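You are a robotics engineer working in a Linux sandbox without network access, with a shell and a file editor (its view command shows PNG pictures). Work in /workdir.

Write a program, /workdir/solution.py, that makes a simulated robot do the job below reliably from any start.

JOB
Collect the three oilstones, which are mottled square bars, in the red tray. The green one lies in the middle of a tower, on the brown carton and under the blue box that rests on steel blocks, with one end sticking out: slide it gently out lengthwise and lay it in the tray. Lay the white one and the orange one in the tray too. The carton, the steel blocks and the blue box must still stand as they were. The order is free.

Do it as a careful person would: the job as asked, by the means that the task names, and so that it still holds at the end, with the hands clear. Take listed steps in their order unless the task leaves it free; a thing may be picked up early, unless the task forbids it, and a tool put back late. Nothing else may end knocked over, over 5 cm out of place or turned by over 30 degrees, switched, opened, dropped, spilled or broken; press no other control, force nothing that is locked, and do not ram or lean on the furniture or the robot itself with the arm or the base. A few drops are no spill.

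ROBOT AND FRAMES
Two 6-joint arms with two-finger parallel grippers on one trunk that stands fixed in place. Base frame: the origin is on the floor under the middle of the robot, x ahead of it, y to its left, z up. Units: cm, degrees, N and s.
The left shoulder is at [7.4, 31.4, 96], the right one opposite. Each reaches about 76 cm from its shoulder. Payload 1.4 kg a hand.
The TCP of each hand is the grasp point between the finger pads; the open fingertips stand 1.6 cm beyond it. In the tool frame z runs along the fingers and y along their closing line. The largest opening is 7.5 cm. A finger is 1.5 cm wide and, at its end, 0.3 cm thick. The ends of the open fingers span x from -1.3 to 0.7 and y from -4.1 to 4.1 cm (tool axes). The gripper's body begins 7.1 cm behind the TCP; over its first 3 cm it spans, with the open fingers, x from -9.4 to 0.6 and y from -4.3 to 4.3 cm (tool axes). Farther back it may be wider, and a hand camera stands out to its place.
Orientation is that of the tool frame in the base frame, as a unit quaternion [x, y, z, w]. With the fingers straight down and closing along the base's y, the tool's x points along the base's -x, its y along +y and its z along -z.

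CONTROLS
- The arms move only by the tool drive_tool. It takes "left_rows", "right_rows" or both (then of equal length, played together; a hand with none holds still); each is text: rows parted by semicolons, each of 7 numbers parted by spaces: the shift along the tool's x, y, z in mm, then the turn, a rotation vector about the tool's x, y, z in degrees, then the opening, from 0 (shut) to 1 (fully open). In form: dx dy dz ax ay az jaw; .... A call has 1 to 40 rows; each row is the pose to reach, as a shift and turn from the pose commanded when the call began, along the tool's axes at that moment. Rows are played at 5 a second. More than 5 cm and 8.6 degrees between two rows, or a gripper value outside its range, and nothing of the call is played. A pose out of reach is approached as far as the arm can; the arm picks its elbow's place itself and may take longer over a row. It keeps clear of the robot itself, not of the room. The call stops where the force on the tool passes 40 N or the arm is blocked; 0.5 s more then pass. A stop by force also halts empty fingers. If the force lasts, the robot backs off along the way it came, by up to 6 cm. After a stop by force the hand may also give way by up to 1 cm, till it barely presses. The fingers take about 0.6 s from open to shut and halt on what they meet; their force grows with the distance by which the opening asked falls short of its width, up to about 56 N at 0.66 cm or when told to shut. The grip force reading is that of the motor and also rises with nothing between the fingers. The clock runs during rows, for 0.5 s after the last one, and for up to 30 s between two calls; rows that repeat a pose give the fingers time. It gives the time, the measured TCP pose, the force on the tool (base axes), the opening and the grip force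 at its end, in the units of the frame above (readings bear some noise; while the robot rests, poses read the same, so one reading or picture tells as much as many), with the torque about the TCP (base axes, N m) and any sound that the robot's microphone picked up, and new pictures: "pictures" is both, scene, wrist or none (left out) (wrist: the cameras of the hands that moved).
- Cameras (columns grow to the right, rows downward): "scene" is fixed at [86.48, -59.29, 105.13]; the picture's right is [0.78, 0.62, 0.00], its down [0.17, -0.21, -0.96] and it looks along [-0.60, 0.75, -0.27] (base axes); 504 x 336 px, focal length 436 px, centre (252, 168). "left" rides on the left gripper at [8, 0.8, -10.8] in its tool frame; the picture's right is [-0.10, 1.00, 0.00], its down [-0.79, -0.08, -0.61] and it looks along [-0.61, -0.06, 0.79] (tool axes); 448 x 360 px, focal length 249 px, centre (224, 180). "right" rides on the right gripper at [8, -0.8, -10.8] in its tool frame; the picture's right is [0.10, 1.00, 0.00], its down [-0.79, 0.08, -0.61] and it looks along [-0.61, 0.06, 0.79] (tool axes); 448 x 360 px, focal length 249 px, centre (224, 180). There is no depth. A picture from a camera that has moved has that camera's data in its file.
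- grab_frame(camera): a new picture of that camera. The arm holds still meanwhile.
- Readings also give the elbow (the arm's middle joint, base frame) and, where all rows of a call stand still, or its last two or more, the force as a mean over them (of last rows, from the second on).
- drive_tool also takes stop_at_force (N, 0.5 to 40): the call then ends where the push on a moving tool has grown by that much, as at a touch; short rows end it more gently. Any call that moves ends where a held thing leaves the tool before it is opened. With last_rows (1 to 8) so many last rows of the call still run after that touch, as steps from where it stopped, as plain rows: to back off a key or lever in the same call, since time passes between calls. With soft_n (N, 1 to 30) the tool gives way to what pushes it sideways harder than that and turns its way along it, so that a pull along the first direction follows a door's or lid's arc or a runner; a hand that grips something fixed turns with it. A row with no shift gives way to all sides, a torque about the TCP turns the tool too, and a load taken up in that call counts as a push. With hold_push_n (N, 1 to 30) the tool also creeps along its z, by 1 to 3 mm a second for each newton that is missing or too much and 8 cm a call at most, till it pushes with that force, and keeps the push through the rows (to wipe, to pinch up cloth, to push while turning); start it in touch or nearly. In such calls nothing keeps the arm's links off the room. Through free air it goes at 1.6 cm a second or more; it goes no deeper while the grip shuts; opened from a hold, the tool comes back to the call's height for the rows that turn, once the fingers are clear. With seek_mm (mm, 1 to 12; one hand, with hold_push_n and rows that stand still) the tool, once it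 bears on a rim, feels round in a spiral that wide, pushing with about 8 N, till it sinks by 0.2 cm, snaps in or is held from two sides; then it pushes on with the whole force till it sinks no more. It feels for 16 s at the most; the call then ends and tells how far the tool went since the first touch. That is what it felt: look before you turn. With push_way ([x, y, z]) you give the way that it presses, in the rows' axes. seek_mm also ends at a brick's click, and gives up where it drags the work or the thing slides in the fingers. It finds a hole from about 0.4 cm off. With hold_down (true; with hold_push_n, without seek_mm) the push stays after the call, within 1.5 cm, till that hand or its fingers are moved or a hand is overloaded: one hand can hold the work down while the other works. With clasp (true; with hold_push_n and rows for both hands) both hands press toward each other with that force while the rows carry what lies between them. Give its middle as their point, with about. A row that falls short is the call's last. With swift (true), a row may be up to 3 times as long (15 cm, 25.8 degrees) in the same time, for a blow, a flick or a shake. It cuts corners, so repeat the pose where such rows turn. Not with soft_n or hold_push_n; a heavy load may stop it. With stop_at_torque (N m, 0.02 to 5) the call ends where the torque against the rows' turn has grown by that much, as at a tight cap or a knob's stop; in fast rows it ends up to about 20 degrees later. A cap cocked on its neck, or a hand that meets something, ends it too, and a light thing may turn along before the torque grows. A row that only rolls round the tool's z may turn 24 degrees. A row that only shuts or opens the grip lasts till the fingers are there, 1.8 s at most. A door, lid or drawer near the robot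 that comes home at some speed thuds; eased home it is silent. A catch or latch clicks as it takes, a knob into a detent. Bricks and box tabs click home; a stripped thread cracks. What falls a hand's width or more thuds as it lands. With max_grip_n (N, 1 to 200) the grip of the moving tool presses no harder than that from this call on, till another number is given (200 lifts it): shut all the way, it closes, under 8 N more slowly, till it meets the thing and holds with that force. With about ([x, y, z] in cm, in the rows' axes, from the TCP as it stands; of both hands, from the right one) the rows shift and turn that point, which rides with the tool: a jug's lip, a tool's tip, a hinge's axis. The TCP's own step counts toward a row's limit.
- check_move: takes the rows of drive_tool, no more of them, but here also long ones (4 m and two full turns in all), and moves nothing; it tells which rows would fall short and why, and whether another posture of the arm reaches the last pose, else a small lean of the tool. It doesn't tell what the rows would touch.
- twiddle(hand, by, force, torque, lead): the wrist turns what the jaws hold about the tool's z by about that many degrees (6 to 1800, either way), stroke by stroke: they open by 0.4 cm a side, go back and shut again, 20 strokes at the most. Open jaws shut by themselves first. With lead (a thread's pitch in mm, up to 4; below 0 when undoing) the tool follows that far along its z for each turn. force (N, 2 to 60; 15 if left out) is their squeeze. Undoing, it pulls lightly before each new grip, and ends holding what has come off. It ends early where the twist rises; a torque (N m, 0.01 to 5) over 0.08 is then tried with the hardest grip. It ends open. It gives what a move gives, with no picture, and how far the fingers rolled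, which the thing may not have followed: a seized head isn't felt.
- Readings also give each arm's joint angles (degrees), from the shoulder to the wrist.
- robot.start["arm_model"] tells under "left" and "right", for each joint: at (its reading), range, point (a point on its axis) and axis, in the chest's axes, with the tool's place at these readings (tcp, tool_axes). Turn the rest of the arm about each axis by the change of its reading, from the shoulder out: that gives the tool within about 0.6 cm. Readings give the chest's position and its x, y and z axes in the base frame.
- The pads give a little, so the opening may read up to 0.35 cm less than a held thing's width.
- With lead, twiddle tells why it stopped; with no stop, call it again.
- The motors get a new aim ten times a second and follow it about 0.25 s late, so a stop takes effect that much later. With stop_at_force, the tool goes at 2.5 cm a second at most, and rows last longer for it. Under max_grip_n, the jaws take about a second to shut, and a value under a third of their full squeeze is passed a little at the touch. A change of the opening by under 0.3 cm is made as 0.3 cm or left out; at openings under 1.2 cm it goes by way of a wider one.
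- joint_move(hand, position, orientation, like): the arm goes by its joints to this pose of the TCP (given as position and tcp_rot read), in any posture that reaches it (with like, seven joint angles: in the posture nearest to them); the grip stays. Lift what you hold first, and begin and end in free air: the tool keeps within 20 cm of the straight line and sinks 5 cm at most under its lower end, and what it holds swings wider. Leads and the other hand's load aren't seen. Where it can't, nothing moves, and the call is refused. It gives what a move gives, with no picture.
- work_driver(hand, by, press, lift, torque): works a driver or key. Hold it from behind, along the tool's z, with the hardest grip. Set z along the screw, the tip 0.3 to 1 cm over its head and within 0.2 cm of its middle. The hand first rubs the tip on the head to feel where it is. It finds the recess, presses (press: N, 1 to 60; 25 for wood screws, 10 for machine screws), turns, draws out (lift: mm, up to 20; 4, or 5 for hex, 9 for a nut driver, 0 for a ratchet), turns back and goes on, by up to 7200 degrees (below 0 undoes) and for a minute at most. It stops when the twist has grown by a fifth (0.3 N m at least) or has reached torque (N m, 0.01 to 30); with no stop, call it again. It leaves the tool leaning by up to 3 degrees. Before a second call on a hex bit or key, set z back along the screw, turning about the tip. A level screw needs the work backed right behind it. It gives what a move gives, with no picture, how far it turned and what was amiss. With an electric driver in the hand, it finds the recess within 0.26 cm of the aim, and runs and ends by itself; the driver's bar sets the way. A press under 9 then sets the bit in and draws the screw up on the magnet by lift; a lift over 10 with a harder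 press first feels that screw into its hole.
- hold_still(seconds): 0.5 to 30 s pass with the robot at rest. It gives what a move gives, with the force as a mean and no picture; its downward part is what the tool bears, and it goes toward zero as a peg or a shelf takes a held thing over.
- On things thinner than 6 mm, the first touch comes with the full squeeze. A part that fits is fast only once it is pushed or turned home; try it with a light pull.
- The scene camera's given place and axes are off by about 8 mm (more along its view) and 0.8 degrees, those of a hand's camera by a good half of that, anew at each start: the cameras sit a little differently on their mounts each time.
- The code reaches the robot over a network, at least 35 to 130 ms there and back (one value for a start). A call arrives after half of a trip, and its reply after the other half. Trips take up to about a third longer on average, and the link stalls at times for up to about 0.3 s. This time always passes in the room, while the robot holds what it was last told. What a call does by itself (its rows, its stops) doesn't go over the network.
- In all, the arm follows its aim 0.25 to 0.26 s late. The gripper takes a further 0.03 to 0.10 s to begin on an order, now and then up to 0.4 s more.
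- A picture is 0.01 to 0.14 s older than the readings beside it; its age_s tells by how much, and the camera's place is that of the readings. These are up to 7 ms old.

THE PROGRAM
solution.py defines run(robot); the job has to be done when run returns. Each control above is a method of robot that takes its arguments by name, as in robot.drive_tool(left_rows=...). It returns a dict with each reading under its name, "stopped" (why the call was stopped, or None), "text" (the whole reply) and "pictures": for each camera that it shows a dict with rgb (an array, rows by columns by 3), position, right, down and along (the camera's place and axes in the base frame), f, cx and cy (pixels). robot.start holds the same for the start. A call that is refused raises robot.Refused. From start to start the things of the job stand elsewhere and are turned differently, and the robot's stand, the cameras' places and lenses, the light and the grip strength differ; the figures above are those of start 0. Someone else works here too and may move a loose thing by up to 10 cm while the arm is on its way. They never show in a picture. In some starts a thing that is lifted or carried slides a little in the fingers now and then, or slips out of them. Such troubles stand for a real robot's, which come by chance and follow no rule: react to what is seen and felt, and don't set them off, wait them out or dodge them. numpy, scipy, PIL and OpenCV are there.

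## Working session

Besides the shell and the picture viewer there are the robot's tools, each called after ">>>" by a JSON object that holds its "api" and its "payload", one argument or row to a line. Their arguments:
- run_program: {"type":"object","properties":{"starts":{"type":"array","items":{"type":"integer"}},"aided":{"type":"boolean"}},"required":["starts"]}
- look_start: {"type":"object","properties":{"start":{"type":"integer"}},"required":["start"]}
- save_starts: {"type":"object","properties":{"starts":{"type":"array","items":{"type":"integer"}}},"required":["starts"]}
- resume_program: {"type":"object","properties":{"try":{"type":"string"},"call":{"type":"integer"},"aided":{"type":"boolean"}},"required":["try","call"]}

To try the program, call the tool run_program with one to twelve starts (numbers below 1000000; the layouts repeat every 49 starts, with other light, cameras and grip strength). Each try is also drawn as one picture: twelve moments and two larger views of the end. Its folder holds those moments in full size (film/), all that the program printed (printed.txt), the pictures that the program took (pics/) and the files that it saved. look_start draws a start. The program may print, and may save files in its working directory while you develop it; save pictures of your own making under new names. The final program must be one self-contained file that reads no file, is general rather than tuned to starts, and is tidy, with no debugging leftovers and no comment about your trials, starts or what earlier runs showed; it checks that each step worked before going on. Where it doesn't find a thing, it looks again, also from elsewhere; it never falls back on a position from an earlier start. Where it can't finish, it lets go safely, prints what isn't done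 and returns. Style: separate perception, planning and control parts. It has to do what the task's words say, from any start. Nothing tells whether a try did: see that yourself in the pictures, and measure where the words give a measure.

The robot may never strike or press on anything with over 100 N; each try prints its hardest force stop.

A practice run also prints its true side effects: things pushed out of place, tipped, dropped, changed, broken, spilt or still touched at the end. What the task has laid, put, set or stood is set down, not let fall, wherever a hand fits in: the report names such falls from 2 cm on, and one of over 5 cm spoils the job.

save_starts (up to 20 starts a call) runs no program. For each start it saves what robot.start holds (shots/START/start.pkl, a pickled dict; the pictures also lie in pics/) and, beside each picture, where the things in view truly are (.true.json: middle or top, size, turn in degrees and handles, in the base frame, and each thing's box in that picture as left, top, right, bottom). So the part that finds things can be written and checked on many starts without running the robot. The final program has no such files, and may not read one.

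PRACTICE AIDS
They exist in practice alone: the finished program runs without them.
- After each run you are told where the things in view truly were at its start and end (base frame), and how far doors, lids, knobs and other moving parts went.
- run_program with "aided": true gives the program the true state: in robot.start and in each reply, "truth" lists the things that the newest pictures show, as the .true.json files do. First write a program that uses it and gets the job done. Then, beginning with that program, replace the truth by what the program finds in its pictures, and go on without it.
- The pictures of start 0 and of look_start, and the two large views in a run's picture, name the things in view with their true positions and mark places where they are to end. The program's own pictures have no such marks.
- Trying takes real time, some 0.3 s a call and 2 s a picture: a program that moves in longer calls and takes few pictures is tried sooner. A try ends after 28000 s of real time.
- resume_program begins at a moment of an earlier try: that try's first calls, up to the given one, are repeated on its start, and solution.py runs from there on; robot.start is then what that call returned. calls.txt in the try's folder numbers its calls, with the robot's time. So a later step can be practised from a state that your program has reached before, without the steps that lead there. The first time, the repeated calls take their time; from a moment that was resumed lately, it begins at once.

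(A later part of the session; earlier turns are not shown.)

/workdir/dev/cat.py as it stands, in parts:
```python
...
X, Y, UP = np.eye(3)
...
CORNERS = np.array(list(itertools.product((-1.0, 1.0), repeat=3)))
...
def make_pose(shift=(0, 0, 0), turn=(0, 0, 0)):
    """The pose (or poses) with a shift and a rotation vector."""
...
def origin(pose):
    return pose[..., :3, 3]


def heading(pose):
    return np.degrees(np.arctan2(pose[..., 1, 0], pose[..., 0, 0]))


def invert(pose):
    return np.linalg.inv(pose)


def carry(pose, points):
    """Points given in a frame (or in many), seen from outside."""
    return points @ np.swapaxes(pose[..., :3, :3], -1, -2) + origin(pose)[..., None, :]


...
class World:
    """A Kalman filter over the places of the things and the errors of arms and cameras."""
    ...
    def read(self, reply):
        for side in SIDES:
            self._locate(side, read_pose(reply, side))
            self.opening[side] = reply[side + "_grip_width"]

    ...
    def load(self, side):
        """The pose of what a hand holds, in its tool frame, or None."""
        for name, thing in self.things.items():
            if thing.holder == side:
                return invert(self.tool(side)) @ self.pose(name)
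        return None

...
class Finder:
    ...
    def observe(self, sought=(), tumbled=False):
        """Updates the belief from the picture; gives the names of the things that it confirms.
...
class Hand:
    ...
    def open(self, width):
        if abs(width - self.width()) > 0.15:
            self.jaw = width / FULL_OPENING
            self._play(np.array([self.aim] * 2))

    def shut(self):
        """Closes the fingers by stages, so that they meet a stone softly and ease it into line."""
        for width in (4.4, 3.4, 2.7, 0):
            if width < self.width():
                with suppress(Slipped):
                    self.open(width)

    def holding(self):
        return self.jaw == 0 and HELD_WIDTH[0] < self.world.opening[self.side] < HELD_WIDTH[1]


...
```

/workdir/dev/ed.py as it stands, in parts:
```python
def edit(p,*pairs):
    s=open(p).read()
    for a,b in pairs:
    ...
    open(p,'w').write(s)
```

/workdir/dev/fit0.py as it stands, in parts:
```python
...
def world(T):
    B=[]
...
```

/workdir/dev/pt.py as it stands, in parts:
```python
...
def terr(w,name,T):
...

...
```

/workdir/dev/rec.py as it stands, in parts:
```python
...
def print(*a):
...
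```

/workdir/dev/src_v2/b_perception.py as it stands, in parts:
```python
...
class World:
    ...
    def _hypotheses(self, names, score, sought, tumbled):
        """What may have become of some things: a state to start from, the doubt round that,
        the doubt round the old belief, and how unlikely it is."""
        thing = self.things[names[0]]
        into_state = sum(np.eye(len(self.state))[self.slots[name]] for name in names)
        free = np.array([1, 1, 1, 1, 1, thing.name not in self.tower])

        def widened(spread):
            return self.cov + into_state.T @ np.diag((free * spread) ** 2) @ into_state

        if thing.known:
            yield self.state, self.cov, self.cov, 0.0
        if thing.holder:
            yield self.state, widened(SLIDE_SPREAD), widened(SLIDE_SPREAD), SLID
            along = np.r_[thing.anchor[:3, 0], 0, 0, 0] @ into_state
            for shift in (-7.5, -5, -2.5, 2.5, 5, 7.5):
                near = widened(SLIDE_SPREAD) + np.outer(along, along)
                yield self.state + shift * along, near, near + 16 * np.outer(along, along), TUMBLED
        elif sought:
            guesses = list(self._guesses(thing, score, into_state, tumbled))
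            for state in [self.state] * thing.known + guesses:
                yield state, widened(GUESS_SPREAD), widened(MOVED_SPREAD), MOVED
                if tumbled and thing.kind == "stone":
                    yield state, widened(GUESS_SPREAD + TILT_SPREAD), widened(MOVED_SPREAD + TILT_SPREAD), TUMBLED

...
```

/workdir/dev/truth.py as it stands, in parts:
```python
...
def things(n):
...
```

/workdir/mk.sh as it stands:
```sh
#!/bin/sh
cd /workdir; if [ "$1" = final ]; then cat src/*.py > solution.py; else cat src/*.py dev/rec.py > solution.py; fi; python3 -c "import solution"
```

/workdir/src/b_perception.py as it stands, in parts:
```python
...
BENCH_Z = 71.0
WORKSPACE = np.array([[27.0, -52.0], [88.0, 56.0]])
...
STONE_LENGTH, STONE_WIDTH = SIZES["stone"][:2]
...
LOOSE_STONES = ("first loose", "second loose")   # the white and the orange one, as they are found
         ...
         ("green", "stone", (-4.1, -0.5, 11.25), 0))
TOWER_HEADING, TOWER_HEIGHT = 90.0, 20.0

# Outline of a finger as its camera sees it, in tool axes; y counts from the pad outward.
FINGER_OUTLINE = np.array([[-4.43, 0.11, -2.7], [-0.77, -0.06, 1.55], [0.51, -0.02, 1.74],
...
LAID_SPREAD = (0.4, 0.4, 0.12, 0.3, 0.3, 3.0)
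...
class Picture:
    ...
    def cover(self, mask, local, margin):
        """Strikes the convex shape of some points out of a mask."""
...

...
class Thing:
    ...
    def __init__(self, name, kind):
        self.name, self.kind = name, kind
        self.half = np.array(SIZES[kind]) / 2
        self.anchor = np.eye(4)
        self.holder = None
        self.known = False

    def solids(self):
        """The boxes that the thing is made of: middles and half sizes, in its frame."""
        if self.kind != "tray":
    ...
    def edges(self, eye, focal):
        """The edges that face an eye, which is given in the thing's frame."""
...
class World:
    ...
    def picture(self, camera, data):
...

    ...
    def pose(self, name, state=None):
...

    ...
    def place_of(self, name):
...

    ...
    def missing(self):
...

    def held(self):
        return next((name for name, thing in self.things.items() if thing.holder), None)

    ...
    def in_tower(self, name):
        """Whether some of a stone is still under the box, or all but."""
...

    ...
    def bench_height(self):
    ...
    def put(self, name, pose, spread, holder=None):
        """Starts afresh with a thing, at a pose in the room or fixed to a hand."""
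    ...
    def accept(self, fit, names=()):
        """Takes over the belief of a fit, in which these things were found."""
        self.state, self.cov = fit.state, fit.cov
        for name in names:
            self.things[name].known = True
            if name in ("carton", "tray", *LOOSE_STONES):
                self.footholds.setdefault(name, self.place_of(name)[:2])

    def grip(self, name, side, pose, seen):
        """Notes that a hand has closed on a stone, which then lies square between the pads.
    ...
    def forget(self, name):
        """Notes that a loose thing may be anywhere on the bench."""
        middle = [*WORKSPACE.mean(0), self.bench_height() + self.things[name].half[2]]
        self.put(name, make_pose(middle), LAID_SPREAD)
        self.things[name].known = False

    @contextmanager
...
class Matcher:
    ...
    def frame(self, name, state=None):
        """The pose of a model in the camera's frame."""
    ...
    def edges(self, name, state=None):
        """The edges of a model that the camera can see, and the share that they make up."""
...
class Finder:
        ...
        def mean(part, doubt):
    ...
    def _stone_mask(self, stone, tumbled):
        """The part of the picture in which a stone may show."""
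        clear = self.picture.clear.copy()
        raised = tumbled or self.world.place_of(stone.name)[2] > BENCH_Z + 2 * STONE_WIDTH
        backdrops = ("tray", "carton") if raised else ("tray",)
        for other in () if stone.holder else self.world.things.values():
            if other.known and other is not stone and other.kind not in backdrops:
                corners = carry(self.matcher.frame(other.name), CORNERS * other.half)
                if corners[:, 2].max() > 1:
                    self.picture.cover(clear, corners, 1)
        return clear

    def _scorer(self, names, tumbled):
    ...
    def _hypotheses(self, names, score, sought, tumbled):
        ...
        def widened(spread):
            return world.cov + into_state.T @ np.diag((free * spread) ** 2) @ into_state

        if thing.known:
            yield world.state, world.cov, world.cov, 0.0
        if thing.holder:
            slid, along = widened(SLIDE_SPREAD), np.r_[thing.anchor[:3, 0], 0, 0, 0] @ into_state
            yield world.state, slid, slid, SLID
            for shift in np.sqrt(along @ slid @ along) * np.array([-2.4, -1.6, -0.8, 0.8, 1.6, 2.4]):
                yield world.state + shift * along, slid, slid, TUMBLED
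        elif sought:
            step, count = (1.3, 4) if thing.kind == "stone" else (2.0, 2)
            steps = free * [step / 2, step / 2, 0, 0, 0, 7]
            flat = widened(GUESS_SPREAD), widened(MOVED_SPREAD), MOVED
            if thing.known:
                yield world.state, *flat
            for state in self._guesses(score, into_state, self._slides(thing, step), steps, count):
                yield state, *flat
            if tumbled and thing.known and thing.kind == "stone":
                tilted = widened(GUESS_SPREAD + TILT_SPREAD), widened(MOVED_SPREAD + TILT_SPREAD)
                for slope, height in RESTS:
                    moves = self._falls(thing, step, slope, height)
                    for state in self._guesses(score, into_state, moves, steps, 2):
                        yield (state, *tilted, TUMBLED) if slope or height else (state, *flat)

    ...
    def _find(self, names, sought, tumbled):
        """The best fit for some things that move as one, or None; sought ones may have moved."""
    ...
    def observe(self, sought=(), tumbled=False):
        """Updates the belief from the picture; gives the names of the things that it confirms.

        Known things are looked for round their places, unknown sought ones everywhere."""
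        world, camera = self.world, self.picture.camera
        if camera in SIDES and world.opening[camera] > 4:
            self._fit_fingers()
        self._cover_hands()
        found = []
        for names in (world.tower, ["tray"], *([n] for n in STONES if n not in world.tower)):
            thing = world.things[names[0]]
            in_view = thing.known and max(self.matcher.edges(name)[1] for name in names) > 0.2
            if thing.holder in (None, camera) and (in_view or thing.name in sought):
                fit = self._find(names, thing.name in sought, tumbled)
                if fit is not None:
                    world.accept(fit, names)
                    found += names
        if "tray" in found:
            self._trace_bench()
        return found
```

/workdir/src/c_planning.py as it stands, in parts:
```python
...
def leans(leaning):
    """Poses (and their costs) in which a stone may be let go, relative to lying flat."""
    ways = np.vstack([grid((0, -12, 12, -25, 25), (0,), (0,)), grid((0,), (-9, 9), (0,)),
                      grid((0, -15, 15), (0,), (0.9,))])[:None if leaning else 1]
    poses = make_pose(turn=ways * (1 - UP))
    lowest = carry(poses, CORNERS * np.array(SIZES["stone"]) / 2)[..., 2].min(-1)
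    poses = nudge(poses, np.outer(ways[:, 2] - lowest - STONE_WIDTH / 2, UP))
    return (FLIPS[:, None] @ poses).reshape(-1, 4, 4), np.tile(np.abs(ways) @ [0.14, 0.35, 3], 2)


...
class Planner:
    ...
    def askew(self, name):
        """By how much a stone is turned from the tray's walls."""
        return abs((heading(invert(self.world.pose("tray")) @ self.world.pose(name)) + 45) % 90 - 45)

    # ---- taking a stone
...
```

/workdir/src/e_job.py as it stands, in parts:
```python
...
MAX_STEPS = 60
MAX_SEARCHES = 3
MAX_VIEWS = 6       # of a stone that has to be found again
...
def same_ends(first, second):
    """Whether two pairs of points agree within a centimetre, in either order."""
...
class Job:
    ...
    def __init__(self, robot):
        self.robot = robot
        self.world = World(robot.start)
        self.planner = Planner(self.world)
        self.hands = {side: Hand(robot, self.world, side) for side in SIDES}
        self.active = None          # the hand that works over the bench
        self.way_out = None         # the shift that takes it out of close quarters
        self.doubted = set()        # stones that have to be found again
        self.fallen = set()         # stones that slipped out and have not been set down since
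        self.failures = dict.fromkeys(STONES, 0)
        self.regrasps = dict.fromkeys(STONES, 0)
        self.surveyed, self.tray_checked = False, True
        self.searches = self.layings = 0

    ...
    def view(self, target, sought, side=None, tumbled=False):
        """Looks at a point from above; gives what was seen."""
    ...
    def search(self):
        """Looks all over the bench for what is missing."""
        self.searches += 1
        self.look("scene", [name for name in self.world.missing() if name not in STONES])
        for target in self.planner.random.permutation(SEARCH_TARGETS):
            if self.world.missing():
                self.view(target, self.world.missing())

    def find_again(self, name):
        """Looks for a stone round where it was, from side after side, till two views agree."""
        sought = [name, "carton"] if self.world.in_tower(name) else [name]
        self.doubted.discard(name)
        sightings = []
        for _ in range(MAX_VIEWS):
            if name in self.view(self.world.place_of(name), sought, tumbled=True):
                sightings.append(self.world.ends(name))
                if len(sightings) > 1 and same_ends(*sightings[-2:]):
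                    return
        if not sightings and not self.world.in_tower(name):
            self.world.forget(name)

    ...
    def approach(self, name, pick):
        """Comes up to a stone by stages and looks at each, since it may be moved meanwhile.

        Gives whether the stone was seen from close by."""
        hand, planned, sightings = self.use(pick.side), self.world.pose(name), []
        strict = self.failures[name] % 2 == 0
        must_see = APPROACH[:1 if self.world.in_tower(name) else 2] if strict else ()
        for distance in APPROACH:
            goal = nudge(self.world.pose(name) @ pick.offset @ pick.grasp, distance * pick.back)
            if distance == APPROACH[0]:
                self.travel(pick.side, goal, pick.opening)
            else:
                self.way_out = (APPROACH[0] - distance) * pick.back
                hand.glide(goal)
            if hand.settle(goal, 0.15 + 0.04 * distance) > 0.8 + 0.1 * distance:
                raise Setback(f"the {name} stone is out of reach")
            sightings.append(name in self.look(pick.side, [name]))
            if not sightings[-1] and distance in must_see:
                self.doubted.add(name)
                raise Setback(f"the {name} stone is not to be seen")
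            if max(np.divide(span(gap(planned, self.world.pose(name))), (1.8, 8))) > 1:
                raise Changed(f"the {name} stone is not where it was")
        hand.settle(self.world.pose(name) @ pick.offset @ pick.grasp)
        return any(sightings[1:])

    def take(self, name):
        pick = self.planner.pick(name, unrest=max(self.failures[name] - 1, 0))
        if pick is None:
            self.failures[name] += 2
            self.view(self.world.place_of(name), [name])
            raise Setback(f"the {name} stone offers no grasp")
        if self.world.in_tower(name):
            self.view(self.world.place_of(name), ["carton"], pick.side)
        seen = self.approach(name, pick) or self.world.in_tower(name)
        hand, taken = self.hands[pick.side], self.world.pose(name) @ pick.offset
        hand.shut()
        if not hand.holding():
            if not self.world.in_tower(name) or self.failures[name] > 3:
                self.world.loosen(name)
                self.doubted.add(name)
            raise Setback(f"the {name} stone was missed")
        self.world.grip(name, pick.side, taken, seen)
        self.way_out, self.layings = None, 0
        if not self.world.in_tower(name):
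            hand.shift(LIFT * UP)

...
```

View /workdir/dev/v.png

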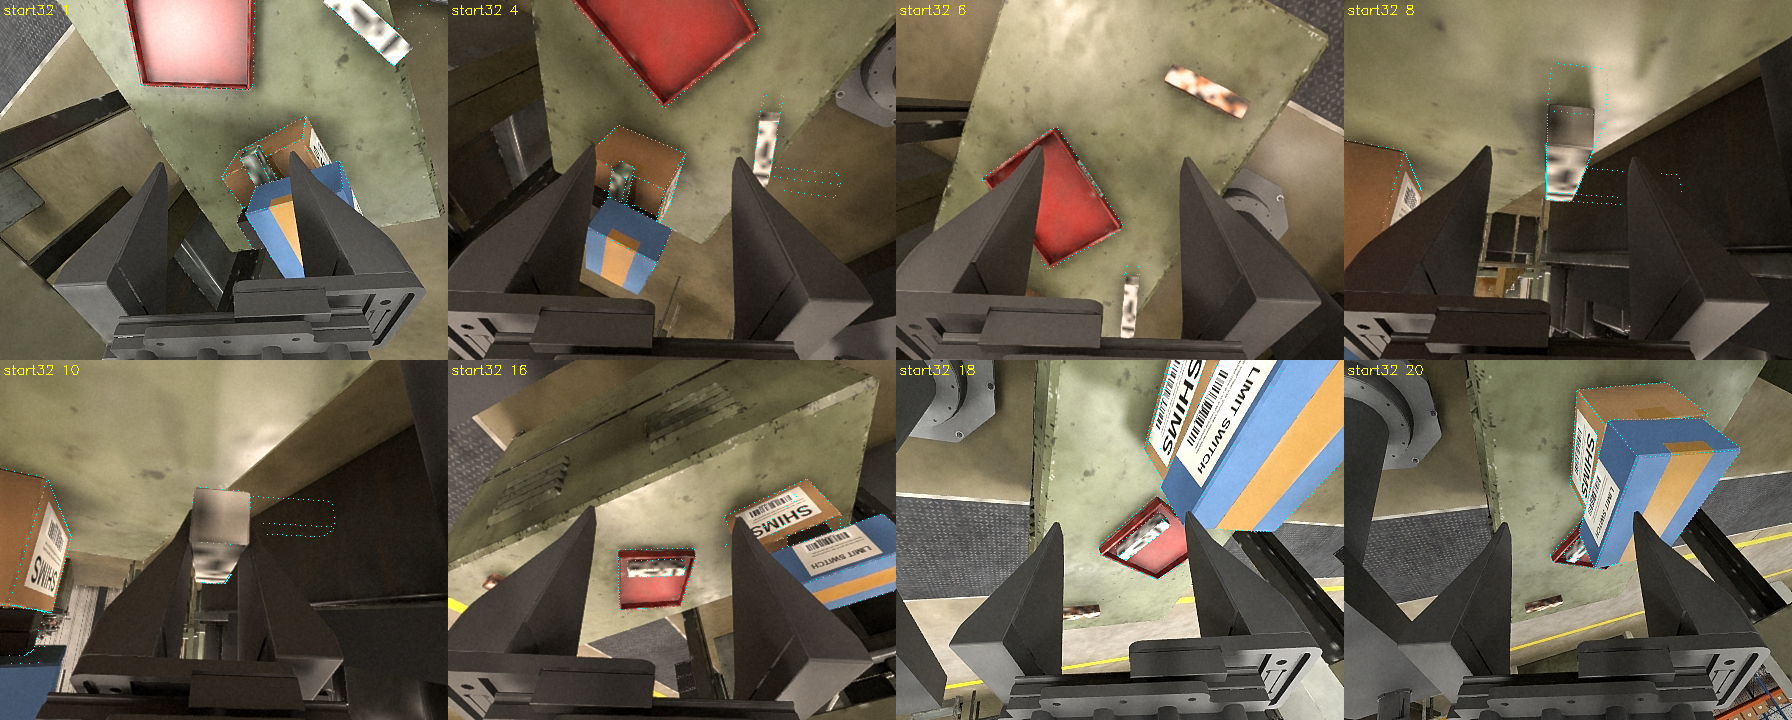

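```bash
cd /workdir
cat dev/t_fits.py | head -20; OMP_NUM_THREADS=1 OPENBLAS_NUM_THREADS=1 python3 dev/t_fits.py 024_start32 1 7 8 | cut -c1-170 | grep -v -E "^ *(carton|tray|c |t )" | head -50
```

```text
# t_fits.py RUN k : all fits of a recorded look
exec(open('/workdir/dev/replay.py').read().split("if __name__")[0])
run=sys.argv[1]; K=[int(x) for x in sys.argv[2:]]
_f3=Finder._find; cur=[0]; ims=[]
def f3(s,names,*a):
    w,pic=s.world,s.picture; r=_f3(s,names,*a)
    if cur[0] in K:
        for f in FITS:
            m='box' if names[0]=='carton' else names[0]; ref=lambda s:w.tool(pic.camera,s) if pic.camera!='scene' else np.eye(4)
            print(cur[0],names[0],'pen %.2f m %.2f c %.2f seen %.2f su %.1f merit %.2f conv %d'%(f.penalty,f.match,f.contrast,f.seen,f.surprise,merit(f,w.things[names[0]]),_conv(f,w.things[names[0]])),gap(invert(ref(w.state))@w.pose(m),invert(ref(f.state))@w.pose(m,f.state)),'*' if f is r else '')
    return r
Finder._find=f3
def hook(w,pic,d,k,T): cur[0]=k+1
replay(run,max(K),hook=hook)
1 carton pen 0.00 m 0.66 c 0.39 seen 0.54 su 3.9 merit 0.51 conv 1 [-0.3   0.01  0.39 -1.99  2.15  0.43] *
1 carton pen 0.00 m 0.66 c 0.39 seen 0.54 su 4.0 merit 0.51 conv 1 [-0.3   0.01  0.38 -2.02  2.16  0.42] 
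1 carton pen 0.12 m 0.66 c 0.39 seen 0.54 su 2.6 merit 0.40 conv 1 [-0.31  0.01  0.41 -2.12  2.5   0.33] 
1 carton pen 0.12 m 0.66 c 0.39 seen 0.54 su 2.6 merit 0.40 conv 1 [-0.32  0.01  0.42 -2.11  2.48  0.35] 
1 carton pen 0.12 m 0.27 c 0.35 seen 0.50 su 1.1 merit -0.16 conv 0 [ 1.72 -0.88  0.97 -2.07  1.07 -0.24] 
1 carton pen 0.12 m 0.66 c 0.39 seen 0.54 su 2.9 merit 0.40 conv 1 [-0.3   0.01  0.41 -2.13  2.45  0.35] 
1 carton pen 0.12 m 0.09 c 0.21 seen 0.80 su 0.5 merit -0.49 conv 0 [ 8.41 -3.93  2.44  0.34  1.26  0.45] 
1 carton pen 0.12 m 0.11 c 0.19 seen 0.78 su 0.2 merit -0.46 conv 0 [ 7.94 -3.64  2.24  0.13  0.47  0.68] 
1 tray pen 0.00 m 0.75 c 0.81 seen 0.60 su 1.2 merit 0.69 conv 1 [-0.54 -0.13  0.09 -0.08 -0.24 -0.27] 
1 tray pen 0.00 m 0.75 c 0.81 seen 0.60 su 1.2 merit 0.69 conv 1 [-0.54 -0.13  0.09 -0.08 -0.24 -0.28] *
1 tray pen 0.12 m 0.76 c 0.81 seen 0.60 su 0.2 merit 0.60 conv 1 [-0.57 -0.15  0.09 -0.14 -0.16 -0.29] 
1 tray pen 0.12 m 0.76 c 0.81 seen 0.60 su 0.2 merit 0.60 conv 1 [-0.56 -0.15  0.09 -0.13 -0.15 -0.3 ] 
1 tray pen 0.12 m 0.76 c 0.81 seen 0.60 su 0.2 merit 0.60 conv 1 [-0.57 -0.15  0.09 -0.14 -0.15 -0.3 ] 
1 tray pen 0.12 m 0.76 c 0.81 seen 0.60 su 0.2 merit 0.59 conv 1 [-0.57 -0.15  0.09 -0.14 -0.15 -0.29] 
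1 tray pen 0.12 m 0.28 c 0.64 seen 0.63 su 0.5 merit -0.16 conv 0 [-1.14  0.29 -0.16 -0.71  1.57  5.09] 
1 tray pen 0.12 m 0.56 c 0.81 seen 0.60 su 0.8 merit 0.28 conv 1 [-0.62 -0.05  0.06 -0.29  0.3   1.37] 
1 first loose pen 0.12 m 0.93 c 0.74 seen 0.62 su 0.1 merit 1.22 conv 1 [ 4.66 17.32 -5.02 -7.71 20.32 63.03] 
1 first loose pen 0.12 m 0.95 c 0.73 seen 0.66 su 0.1 merit 1.25 conv 1 [ 4.61 17.38 -5.05 -7.71 20.33 63.06] *
1 first loose pen 0.12 m 0.69 c 0.66 seen 0.87 su 0.0 merit 0.85 conv 1 [ 2.14 20.24 -6.26 -7.73 20.35 63.18] 
1 first loose pen 0.12 m 0.66 c 0.80 seen 0.90 su 0.1 merit 0.87 conv 1 [ 2.75 19.53 -5.97 -7.72 20.36 63.13] 
1 first loose pen 0.12 m 0.42 c 0.45 seen 1.00 su 0.1 merit 0.13 conv 0 [-0.5  23.3  -7.57 -7.72 20.33 63.1 ] 
1 first loose pen 0.12 m 0.55 c 0.62 seen 0.91 su 0.3 merit 0.52 conv 1 [ 1.44 21.06 -6.61 -7.69 20.28 62.91] 
1 first loose pen 0.12 m 0.40 c 0.09 seen 0.48 su 0.0 merit -0.16 conv 0 [  5.84  19.9   -5.68   9.78 -25.73 -80.22] 
1 first loose pen 0.12 m 0.27 c 0.27 seen 0.60 su 0.0 merit -0.31 conv 0 [  4.23  20.44  -6.04   9.81 -25.75 -80.24] 
1 second loose pen 0.12 m 0.51 c 0.00 seen 0.50 su 0.0 merit -0.03 conv 0 [ 3.61 19.92 -5.99 -9.05 24.15 74.9 ] 
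1 second loose pen 0.12 m 0.67 c 0.47 seen 0.87 su 0.2 merit 0.71 conv 1 [ 1.67 20.66 -6.49 -7.65 20.46 63.25] 
1 second loose pen 0.12 m 0.35 c 0.36 seen 0.45 su 0.0 merit -0.11 conv 0 [  4.97  22.59  -6.67   6.94 -18.48 -57.39] 
1 second loose pen 0.12 m 0.25 c 0.38 seen 0.51 su 0.0 merit -0.29 conv 0 [  3.61  22.62  -6.85   7.09 -18.9  -58.7 ] 
1 second loose pen 0.12 m 0.53 c 0.35 seen 0.51 su 0.0 merit 0.21 conv 1 [  3.85  25.41  -7.72   2.89  -7.71 -24.03] 
1 second loose pen 0.12 m 0.55 c 0.35 seen 0.51 su 0.0 merit 0.25 conv 1 [  3.87  25.39  -7.72   2.83  -7.56 -23.57] *
1 second loose pen 0.12 m 0.22 c 0.38 seen 0.51 su 0.1 merit -0.33 conv 0 [  2.94  26.03  -8.03   1.55  -4.14 -12.92] 
1 second loose pen 0.12 m 0.50 c 0.40 seen 0.47 su 0.1 merit 0.16 conv 0 [  3.1   26.43  -8.13   1.27  -3.39 -10.57] 
7 carton pen 0.00 m 0.49 c 0.00 seen 0.27 su 0.8 merit 0.20 conv 1 [-0.26  0.09 -0.1   0.13 -0.08 -0.27] *
7 carton pen 0.00 m 0.49 c 0.00 seen 0.27 su 0.8 merit 0.20 conv 1 [-0.27  0.09 -0.09  0.13 -0.08 -0.28] 
7 first loose pen 0.00 m 0.55 c 0.48 seen 1.00 su 1.2 merit 0.66 conv 1 [ 0.07 -0.1   0.05  0.03 -0.27 -0.1 ] 
7 first loose pen 0.00 m 0.55 c 0.48 seen 1.00 su 1.2 merit 0.66 conv 1 [ 0.07 -0.1   0.04  0.03 -0.26 -0.1 ] *
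7 first loose pen 0.12 m 0.56 c 0.50 seen 1.00 su 0.2 merit 0.58 conv 1 [ 0.13 -0.12 -0.09 -0.09 -0.17 -0.05] 
7 first loose pen 0.12 m 0.59 c 0.51 seen 1.00 su 0.1 merit 0.64 conv 1 [-0.5  -0.11  0.36 -0.05 -0.11 -0.15] 
7 first loose pen 0.12 m 0.58 c 0.51 seen 1.00 su 0.1 merit 0.61 conv 1 [-0.44 -0.11  0.33 -0.02 -0.1  -0.13] 
7 first loose pen 0.12 m 0.83 c 0.49 seen 1.00 su 0.3 merit 1.16 conv 1 [-2.19 -0.14  1.42 -0.07 -0.11 -0.11] 
7 first loose pen 0.12 m 0.88 c 0.49 seen 1.00 su 0.1 merit 1.28 conv 1 [-2.31 -0.14  1.52 -0.02 -0.09 -0.12] 
7 first loose pen 0.12 m 0.88 c 0.49 seen 1.00 su 0.1 merit 1.28 conv 1 [-2.31 -0.14  1.52 -0.03 -0.07 -0.11] 
7 first loose pen 0.12 m 0.62 c 0.46 seen 1.00 su 0.2 merit 0.52 conv 1 [-5.21 -0.26  3.31  0.66  0.11  1.15] 
7 first loose pen 0.12 m 0.67 c 0.40 seen 1.00 su 0.1 merit 0.60 conv 1 [-5.22 -0.11  3.34 -0.06  0.07  0.03] 
7 first loose pen 0.12 m 0.36 c 0.53 seen 0.91 su 0.0 merit 0.05 conv 0 [ -2.21   1.18   1.45  -7.56   0.04 -11.72] 
7 first loose pen 0.12 m 0.41 c 0.49 seen 0.91 su 0.0 merit 0.12 conv 0 [-2.24  0.81  1.45 -5.39  0.05 -8.3 ] 
7 second loose pen 0.00 m 0.43 c 0.01 seen 0.71 su 0.5 merit -0.04 conv 0 [-0.03 -0.03 -0.02 -0.17 -0.07 -0.11] 
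7 second loose pen 0.00 m 0.43 c 0.01 seen 0.71 su 0.5 merit -0.04 conv 0 [-0.03 -0.03 -0.03 -0.18 -0.07 -0.12] 
8 carton pen 0.00 m 0.46 c 0.00 seen 0.27 su 1.2 merit 0.16 conv 1 [-0.1   0.02 -0.11  0.1  -0.02 -0.09] 
8 carton pen 0.00 m 0.46 c 0.00 seen 0.27 su 1.2 merit 0.16 conv 1 [-0.1   0.02 -0.11  0.1  -0.02 -0.09] *
```

```bash
cd /workdir && python3 - <<'EOF'
import sys; sys.path.insert(0,'dev')
from ed import edit
edit('src/b_perception.py',
('''        self.known = False

    def solids''','''        self.known = False
        self.sightings = 0

    def solids'''),
('''        for name in names:
            self.things[name].known = True
            if name in ("carton", "tray", *LOOSE_STONES):
                self.footholds.setdefault(name, self.place_of(name)[:2])
''','''        for name in names:
            self.things[name].known = True
            self.things[name].sightings += 1
            if name in ("carton", "tray", *LOOSE_STONES) and not self.unconfirmed(name):
                self.footholds.setdefault(name, self.place_of(name)[:2])
'''),
('''    def held(self):''','''    def unconfirmed(self, name):
        """Whether a single picture is all that tells of a stone."""
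        return self.things[name].kind == "stone" and self.things[name].sightings == 1

    def held(self):'''),
('''        middle = [*WORKSPACE.mean(0), self.bench_height() + self.things[name].half[2]]
        self.put(name, make_pose(middle), LAID_SPREAD)
        self.things[name].known = False
''','''        thing, pose = self.things[name], self.pose(name)
        middle = [*origin(pose)[:2], self.bench_height() + thing.half[2]]
        self.put(name, make_pose(middle, heading(pose) * UP), LAID_SPREAD)
        thing.known, thing.sightings = False, 0
'''),
('''        """The part of the picture in which a stone may show."""
        clear = self.picture.clear.copy()
        raised = tumbled or self.world.place_of(stone.name)[2] > BENCH_Z + 2 * STONE_WIDTH
        backdrops = ("tray", "carton") if raised else ("tray",)
        for other in () if stone.holder else self.world.things.values():
            if other.known and other is not stone and other.kind not in backdrops:
                corners = carry(self.matcher.frame(other.name), CORNERS * other.half)
                if corners[:, 2].max() > 1:
                    self.picture.cover(clear, corners, 1)
        return clear
''','''        """The part of the picture in which a stone may show; a label would pass for one."""
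        clear = self.picture.clear.copy()
        raised = tumbled or self.world.place_of(stone.name)[2] > BENCH_Z + 2 * STONE_WIDTH
        for other in () if stone.holder else self.world.things.values():
            if other.known and other is not stone and other.kind != "tray":
                shape = LABELLED_FACE if raised and other.kind == "carton" else CORNERS
                corners = carry(self.matcher.frame(other.name), shape * other.half)
                if corners[:, 2].max() > 1:
                    self.picture.cover(clear, corners, 1)
        return clear
'''),
('''TOWER_HEADING, TOWER_HEIGHT = 90.0, 20.0
''','''TOWER_HEADING, TOWER_HEIGHT = 90.0, 20.0
LABELLED_FACE = CORNERS[CORNERS[:, 1] > 0]      # of the carton
'''),
('''            for shift in np.sqrt(along @ slid @ along) * np.array([-2.4, -1.6, -0.8, 0.8, 1.6, 2.4]):
''','''            for shift in 0.8 * np.sqrt(along @ slid @ along) * np.array([-3, -2, -1, 1, 2, 3]):
'''),
('if tumbled and thing.known and thing.kind == "stone":','if tumbled and thing.kind == "stone":'),
('''            in_view = thing.known and max(self.matcher.edges(name)[1] for name in names) > 0.2
            if thing.holder in (None, camera) and (in_view or thing.name in sought):
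                fit = self._find(names, thing.name in sought, tumbled)
                if fit is not None:
                    world.accept(fit, names)
                    found += names
''','''            in_view = thing.known * max(self.matcher.edges(name)[1] for name in names)
            if thing.holder in (None, camera) and (in_view > 0.2 or thing.name in sought):
                fit = self._find(names, thing.name in sought, tumbled)
                if fit is not None:
                    world.accept(fit, names)
                    found += names
                elif in_view > 0.5 and not thing.holder and world.unconfirmed(thing.name):
                    world.forget(thing.name)
'''))
edit('src/c_planning.py',
('''        return abs((heading(invert(self.world.pose("tray")) @ self.world.pose(name)) + 45) % 90 - 45)
''','''        turn = heading(self.world.pose(name)) - heading(self.world.pose("tray"))
        return abs((turn + 45) % 90 - 45)
'''))
edit('src/e_job.py',
('MAX_SEARCHES = 3','MAX_SEARCHES = 5'),
('''        self.fallen = set() ''','''        self.touched = set()        # stones that may no longer lie flat
        self.fallen = set() '''),
('''                self.view(target, self.world.missing())

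''','''                self.view(target, self.world.missing())
        self.doubted |= self.touched & set(self.world.missing())

'''),
('sought, tumbled=True):','sought, tumbled=name in self.touched):'),
('''        if not sightings and not self.world.in_tower(name):
''','''        if not self.world.in_tower(name):
'''),
('''            if not sightings[-1] and distance in must_see:
''','''            if not sightings[-1] and (distance in must_see or name in self.world.missing()):
'''),
('''        hand.shut()
        if not hand.holding():''','''        self.touched.add(name)
        hand.shut()
        if not hand.holding():'''))
EOF
awk 'length>100{print FILENAME": "FNR}' src/*.py; python3 dev/moves.py 024_start32 0 366 | grep -i -E "box|carton|steel" | head -8; dev/n 024_start32 94 135 170 | grep -E "PICK|SETBACK|SHUT|PLACES|LOOK" | cut -c1-150 | head -14
```

```text
0 0s star lstone [ 55.8  20.9  82.2 -90. ]; lstone [ 38.    8.5  72.2 -66. ]; lstone [  46.5  -30.3   72.2 -178. ]; es box [ 50.8  27.   88.  -90. ]; carton [ 55.3  25.   76.  -85. ]
267 738s driv es box [ 51.  27.  88. -92.]
268 739s driv es box [ 51.1  27.   88.  -94. ]
276 759s driv es box [ 51.5  26.9  88.  -89. ]
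94: LOOK#28 r 3s b d0.2/0.1 | c 0.72/0.48/0.8/2
97: LOOK#29 r 1s b d0.2/0.3 | c 0.59/0.12/0.6/3
99: LOOK#30 r 1s b d0.1/0.2 | c 0.57/0.10/0.6/2
102: LOOK#31 r 1s b d0.1/0.2 | c 0.55/0.00/0.6/1
109: SHUT 2.46
110: LOOK#32 r 0s g* d0.2/0.7 | g 0.89/0.24/0.4/1
120: LOOK#33 r 2s t d0.2/0.4; f d0.3/0.5; g* d0.3/0.7 | t 0.78/0.71/0.4/1 f 0.77/0.26/0.5/3 g+ 0.84/0.08/0.4/1
120: PLACES green (True, ([ 5. , 0. , 1.73, -10.54, -13.73, 104.32])) cost 0.0
122: LOOK#34 r 1s t d0.1/0.1; g* d0.3/2.0 | t 0.72/0.36/0.2/0 !f 0.72/0.00/0.2/3 g+ 0.80/0.40/0.4/1
130: LOOK#35 r 0s t d0.2/0.1 | t 0.70/0.72/0.3/2 g 0.87/0.45/0.7/3
133: LOOK#36 r 2s b d0.3/0.2; t d0.2/0.2; f d0.2/0.3 | c 0.63/0.52/1.0/1 t 0.60/0.70/1.0/1 f 0.89/0.62/1.0/1 !s 0.44/0.00/0.4/0 g 0.84/0.47/0.9/0
133: PICK second loose R s-2.0 t44 r82 o4 cost 0.0
135: LOOK#37 r 1s b d0.2/0.3 | c 0.64/0.29/0.9/1 !s 0.27/-0.25/0.7/0
```

```bash
cd /workdir && dev/n 024_start32 245 278 170 | cut -c1-175 | head -24; python3 - <<'EOF'
import pickle,numpy as np
st,C,S,E=pickle.load(open('/workdir/runs/024_start32/log.pkl','rb'))
for k in range(262,277):
    n,a,r=C[k]
    if n=='drive_tool':
        sd=[x for x in a][0].split('_')[0]; print(k+1,sd,len(list(a.values())[0].split(';')),r[sd+'_position'],r[sd+'_joint angles'],r[sd+'_elbow'],r[sd+'_grip_width'])
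EOF
```

```text
246: SHUT 0.00
246: SETBACK the second loose stone was missed
249: settle [-0.08 -0.08 0.01 -0.04 0.06 0.16]
249: SETBACK no clear path for the right hand
250: settle [-0.05 -0.16 -0.36 0.11 0.05 -0.04]
250: PICK second loose R s-4.0 t44 r82 cost 0.0
253: LOOK#71 r 2s b d0.4/0.4 | c 0.54/0.37/1.0/2 !s 0.23/0.16/0.6/5
254: settle [ 0.07 -0.02 0.05 -0.46 0.11 -0.24]
255: LOOK#72 r 1s b d0.2/0.4 | c 0.50/0.20/0.5/2 !s+ 0.56/0.38/1.0/0
255: SETBACK the second loose stone is not to be seen
255: SETBACK no clear path for the right hand
256: settle [ 0.03 -0.04 -0.22 -0.46 0.13 -0.13]
256: PICK second loose R s-4.0 t44 r82 cost 0.0
258: LOOK#73 r 2s b d0.2/0.3; t d0.3/0.3; f d0.3/0.3; s d0.7/4.9 | c 0.66/0.34/1.0/1 t 0.62/0.65/0.5/2 f 0.93/0.51/0.8/0 s 0.65/0.15/1.0/6 g 0.94/0.00/0.3/0
259: settle [ 0.17 -0.1 0.03 -0.08 0.22 -0.48]
260: LOOK#74 r 1s b d0.2/0.1 | c 0.50/0.22/0.6/1 !s+ 0.56/0.32/1.0/1
261: settle [-0.12 -0.08 0.23 0.37 -0.23 0.08]
262: LOOK#75 r 1s b d0.1/0.1 | c 0.51/0.18/0.4/1 !s+ 0.59/-0.05/0.3/3
265: settle [-0.12 0.08 -0.02 -0. 0.04 0.12]
266: LOOK#76 r 1s b d0.3/0.2 | c 0.37/0.22/0.3/7 !s+ 0.60/0.19/1.0/0
268: settle [-0.06 0.05 -0.07 0.01 -0.17 -0.06]
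272: SHUT 0.00
272: SETBACK the second loose stone was missed
274: settle [ 0.14 -0.17 -0.29 -0.38 0.03 -0.06]
263 right 4 [44.39, 29.88, 82.68] [65.4, 99.4, 0.0, 36.3, -54.3, 111.1, -104.9] [17.71, -4.51, 91.69] 7.46
264 right 1 [44.56, 29.6, 81.96] [65.2, 99.0, 0.0, 37.9, -54.1, 111.1, -104.9] [17.81, -4.5, 91.89] 7.46
265 right 1 [44.66, 29.7, 82.54] [65.2, 99.1, 0.0, 36.8, -53.9, 111.4, -104.9] [17.81, -4.5, 91.81] 7.46
267 right 1 [44.8, 29.5, 82.72] [65.0, 99.0, 0.0, 37.1, -54.7, 111.3, -105.4] [17.9, -4.61, 91.91] 7.46
268 right 1 [44.98, 29.52, 82.52] [64.9, 99.7, 0.0, 35.7, -53.8, 111.4, -105.2] [17.89, -4.61, 91.51] 7.46
269 right 2 [45.44, 29.14, 82.44] [64.5, 99.9, 0.0, 35.5, -53.7, 111.8, -105.2] [18.09, -4.7, 91.5] 4.36
270 right 2 [45.53, 29.07, 82.45] [64.4, 99.8, 0.0, 35.6, -53.7, 111.8, -105.1] [18.09, -4.7, 91.5] 3.35
271 right 2 [45.54, 29.05, 82.43] [64.4, 99.8, 0.0, 35.7, -53.8, 111.8, -104.9] [18.09, -4.7, 91.5] 2.67
272 right 2 [45.55, 29.02, 82.41] [64.4, 99.8, 0.0, 35.7, -53.8, 112.0, -104.8] [18.09, -4.7, 91.5] 0.0
273 right 2 [45.56, 29.06, 82.35] [64.4, 100.0, 0.0, 35.2, -53.3, 112.0, -104.8] [18.11, -4.7, 91.39] 4.42
274 right 7 [43.29, 22.42, 81.46] [63.5, 85.1, 0.0, 74.4, -77.2, 111.1, -104.8] [18.59, -4.71, 98.27] 4.42
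275 right 5 [43.31, 22.38, 85.13] [63.4, 77.6, 0.0, 80.5, -75.8, 111.0, -104.6] [18.38, -5.09, 101.69] 4.42
276 right 17 [48.77, 1.69, 96.22] [28.6, 39.8, 0.0, 61.3, 54.4, 50.1, -77.4] [22.59, -21.0, 116.3] 4.42
277 right 2 [48.8, 1.65, 96.25] [28.5, 39.7, 0.0, 61.3, 54.3, 50.0, -77.3] [22.59, -21.0, 116.3] 7.5
```

```bash
cd /workdir && python3 - <<'EOF'
import sys; sys.path.insert(0,'dev')
from ed import edit
edit('src/e_job.py',
('''        self.doubted.discard(name)
        sightings = []
''','''        sightings, agreed = [], False
'''),
('''                if len(sightings) > 1 and same_ends(*sightings[-2:]):
                    return
        if not self.world.in_tower(name):
''','''                agreed = len(sightings) > 1 and same_ends(*sightings[-2:])
                if agreed:
                    break
        self.doubted.discard(name)
        if not agreed and not self.world.in_tower(name):
'''))
edit('src/c_planning.py',('[0.14, 0.35, 3]','[0.14, 0.35, 7]'))
EOF
cat > dev/t_surveys.py <<'EOF'
# t_surveys.py RUN.. : replays the survey (7 looks) of recorded runs; prints what became of the loose stones
exec(open('/workdir/dev/pt.py').read())
for run in sys.argv[1:]:
    start,CALLS,SNAPS,EVENTS=pickle.load(open('/workdir/runs/%s/log.pkl'%run,'rb')); w=World(start); T=list(start['truth']); hist={n:'' for n in LOOSE_STONES}
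    for ev in EVENTS:
        if ev[0]=='read': w.read(ev[1])
        elif ev[0]=='look':
            if ev[1]>6: break
            c,snap,cam,*_=SNAPS[ev[1]]; d=CALLS[c-1][2]['pictures'][cam]; T+=CALLS[c-1][2]['truth']
            f=w.observe(w.picture(cam,d),['carton','tray']+([] if cam=='scene' else w.missing()))
            for n in LOOSE_STONES:
                e=terr(w,n,T); good=np.hypot(*e[:2])<5 and abs(e[3])<12
                hist[n]+='-' if not w.things[n].known else ('S' if n in f else 's') if good else ('P' if n in f else 'p')
    print(run,*hist.values(),flush=True)
EOF
R=$(ls -d runs/01[5-9]*/log.pkl runs/02*/log.pkl | cut -d/ -f2); echo $R | wc -w
export OMP_NUM_THREADS=1 OPENBLAS_NUM_THREADS=1
python3 dev/t_surveys.py $(echo $R | tr ' ' '\n' | awk 'NR%2') > /tmp/sva.txt 2>&1 & python3 dev/t_surveys.py $(echo $R | tr ' ' '\n' | awk 'NR%2==0') > /tmp/svb.txt 2>&1; wait
cat /tmp/sva.txt /tmp/svb.txt | wc -l; echo phantoms:; cat /tmp/sva.txt /tmp/svb.txt | grep -E " .*[Pp]"; echo dropped:; cat /tmp/sva.txt /tmp/svb.txt | grep -E " .*[Ss]-"; echo missing at end: $(cat /tmp/sva.txt /tmp/svb.txt | grep -cE -- "-( |$)")
```

```text
68
Still running in the background as job /tmp/bash_jobs.1000/3750671004d2 (pid 11628).
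```

```bash
cat /tmp/bash_jobs.1000/3750671004d2/stdout /tmp/bash_jobs.1000/3750671004d2/stderr; cat /tmp/sva.txt /tmp/svb.txt | grep -E -- "-( |$)"
```

```text
68
68
phantoms:
015_start15 --PPppp ----SSs
016_start32 -SsSSSs -Ppp--S
024_start32 -SsSSSs -Ppp--S
dropped:
024_start105 -S----S --SsSss
missing at end: 1
024_start109 -SsSSsS -------
```

```bash
cd /workdir; OMP_NUM_THREADS=1 OPENBLAS_NUM_THREADS=1 python3 dev/replay.py 015_start15@2,3,4 | cut -c1-220; dev/n 015_start15 0 40 200 | grep -E "LOOK#[2-9]|SETB" | cut -c1-190
```

```text
2 l c d0.3/0.2 e(-0.7 0.3 -0.1 0); t d0.4/0.4 e(-0.3 0.0 -0.1 1); f d33.1/59.8 e(1.0 -2.1 -0.0 20) | c 0.65/0.39/0.6/2 t 0.74/0.50/0.5/1 f+ 0.79/0.37/0.6/0 !s+ 0.70/0.00/0.1/0
3 l c d0.1/0.1 e(-0.6 0.3 -0.1 0); t d0.0/0.1 e(-0.2 -0.0 -0.1 1); f d1.5/17.5 e(0.3 -0.9 -0.0 3) | c 0.66/0.10/0.3/0 t 0.74/0.85/0.9/1 f+ 0.76/0.49/0.6/0
4 r t d7.6/9.1 e(-0.2 0.1 -0.0 1) | !c+ 0.20/0.00/0.4/0 t 0.62/0.83/0.5/12 !f 0.00/0.00/0.0/0
7: LOOK#2 l 15s b d0.4/0.4; t d0.3/0.4; o d33.3/61.8 | c 0.65/0.39/0.6/4 t 0.74/0.50/0.5/1 !w+ 0.85/0.28/0.6/1 o+ 0.78/0.37/0.6/0
9: LOOK#3 l 14s b d0.1/0.1; t d0.2/0.1; o d0.4/2.7 | c 0.65/0.10/0.3/1 t 0.74/0.85/0.9/0 !w+ 0.77/0.63/0.4/0 o 0.61/0.18/0.6/3
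12: LOOK#4 r 12s t d7.2/9.0; w d12.6/8.8 | !c+ 0.51/0.00/0.4/4 t 0.61/0.83/0.5/11 w+ 0.76/0.73/0.9/1
14: LOOK#5 r 4s b d2.2/2.1; t d1.0/2.1; w d1.5/2.2 | c 0.67/0.25/0.8/14 t 0.60/0.85/0.9/1 w 0.62/0.63/0.4/1
16: LOOK#6 r 3s t d1.1/1.2 | !c 0.00/0.00/0.0/0 t 0.57/0.75/0.8/15 !w 0.38/0.56/0.6/1 !o 0.23/0.22/1.0/3
18: LOOK#7 r 2s b d1.3/0.9; t d1.1/0.9; w d1.7/1.7; o d1.0/1.2 | c 0.53/0.09/0.2/10 t 0.80/0.73/0.8/15 w+ 0.79/0.78/1.0/0 o 0.60/0.00/0.2/3
21: LOOK#8 r 0s t d0.1/0.2; w d0.1/0.1 | t 0.73/0.67/0.7/1 w 0.77/0.69/1.0/2
24: LOOK#9 r 3s t d0.2/0.2; w d0.1/0.2 | t 0.75/0.58/0.4/2 w 0.73/0.61/1.0/2
```

View /workdir/dev/v.png

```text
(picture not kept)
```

```bash
cd /workdir; rm -rf dev/src_v6; cp -r src dev/src_v6; ./mk.sh
```

```text
(no output)
```

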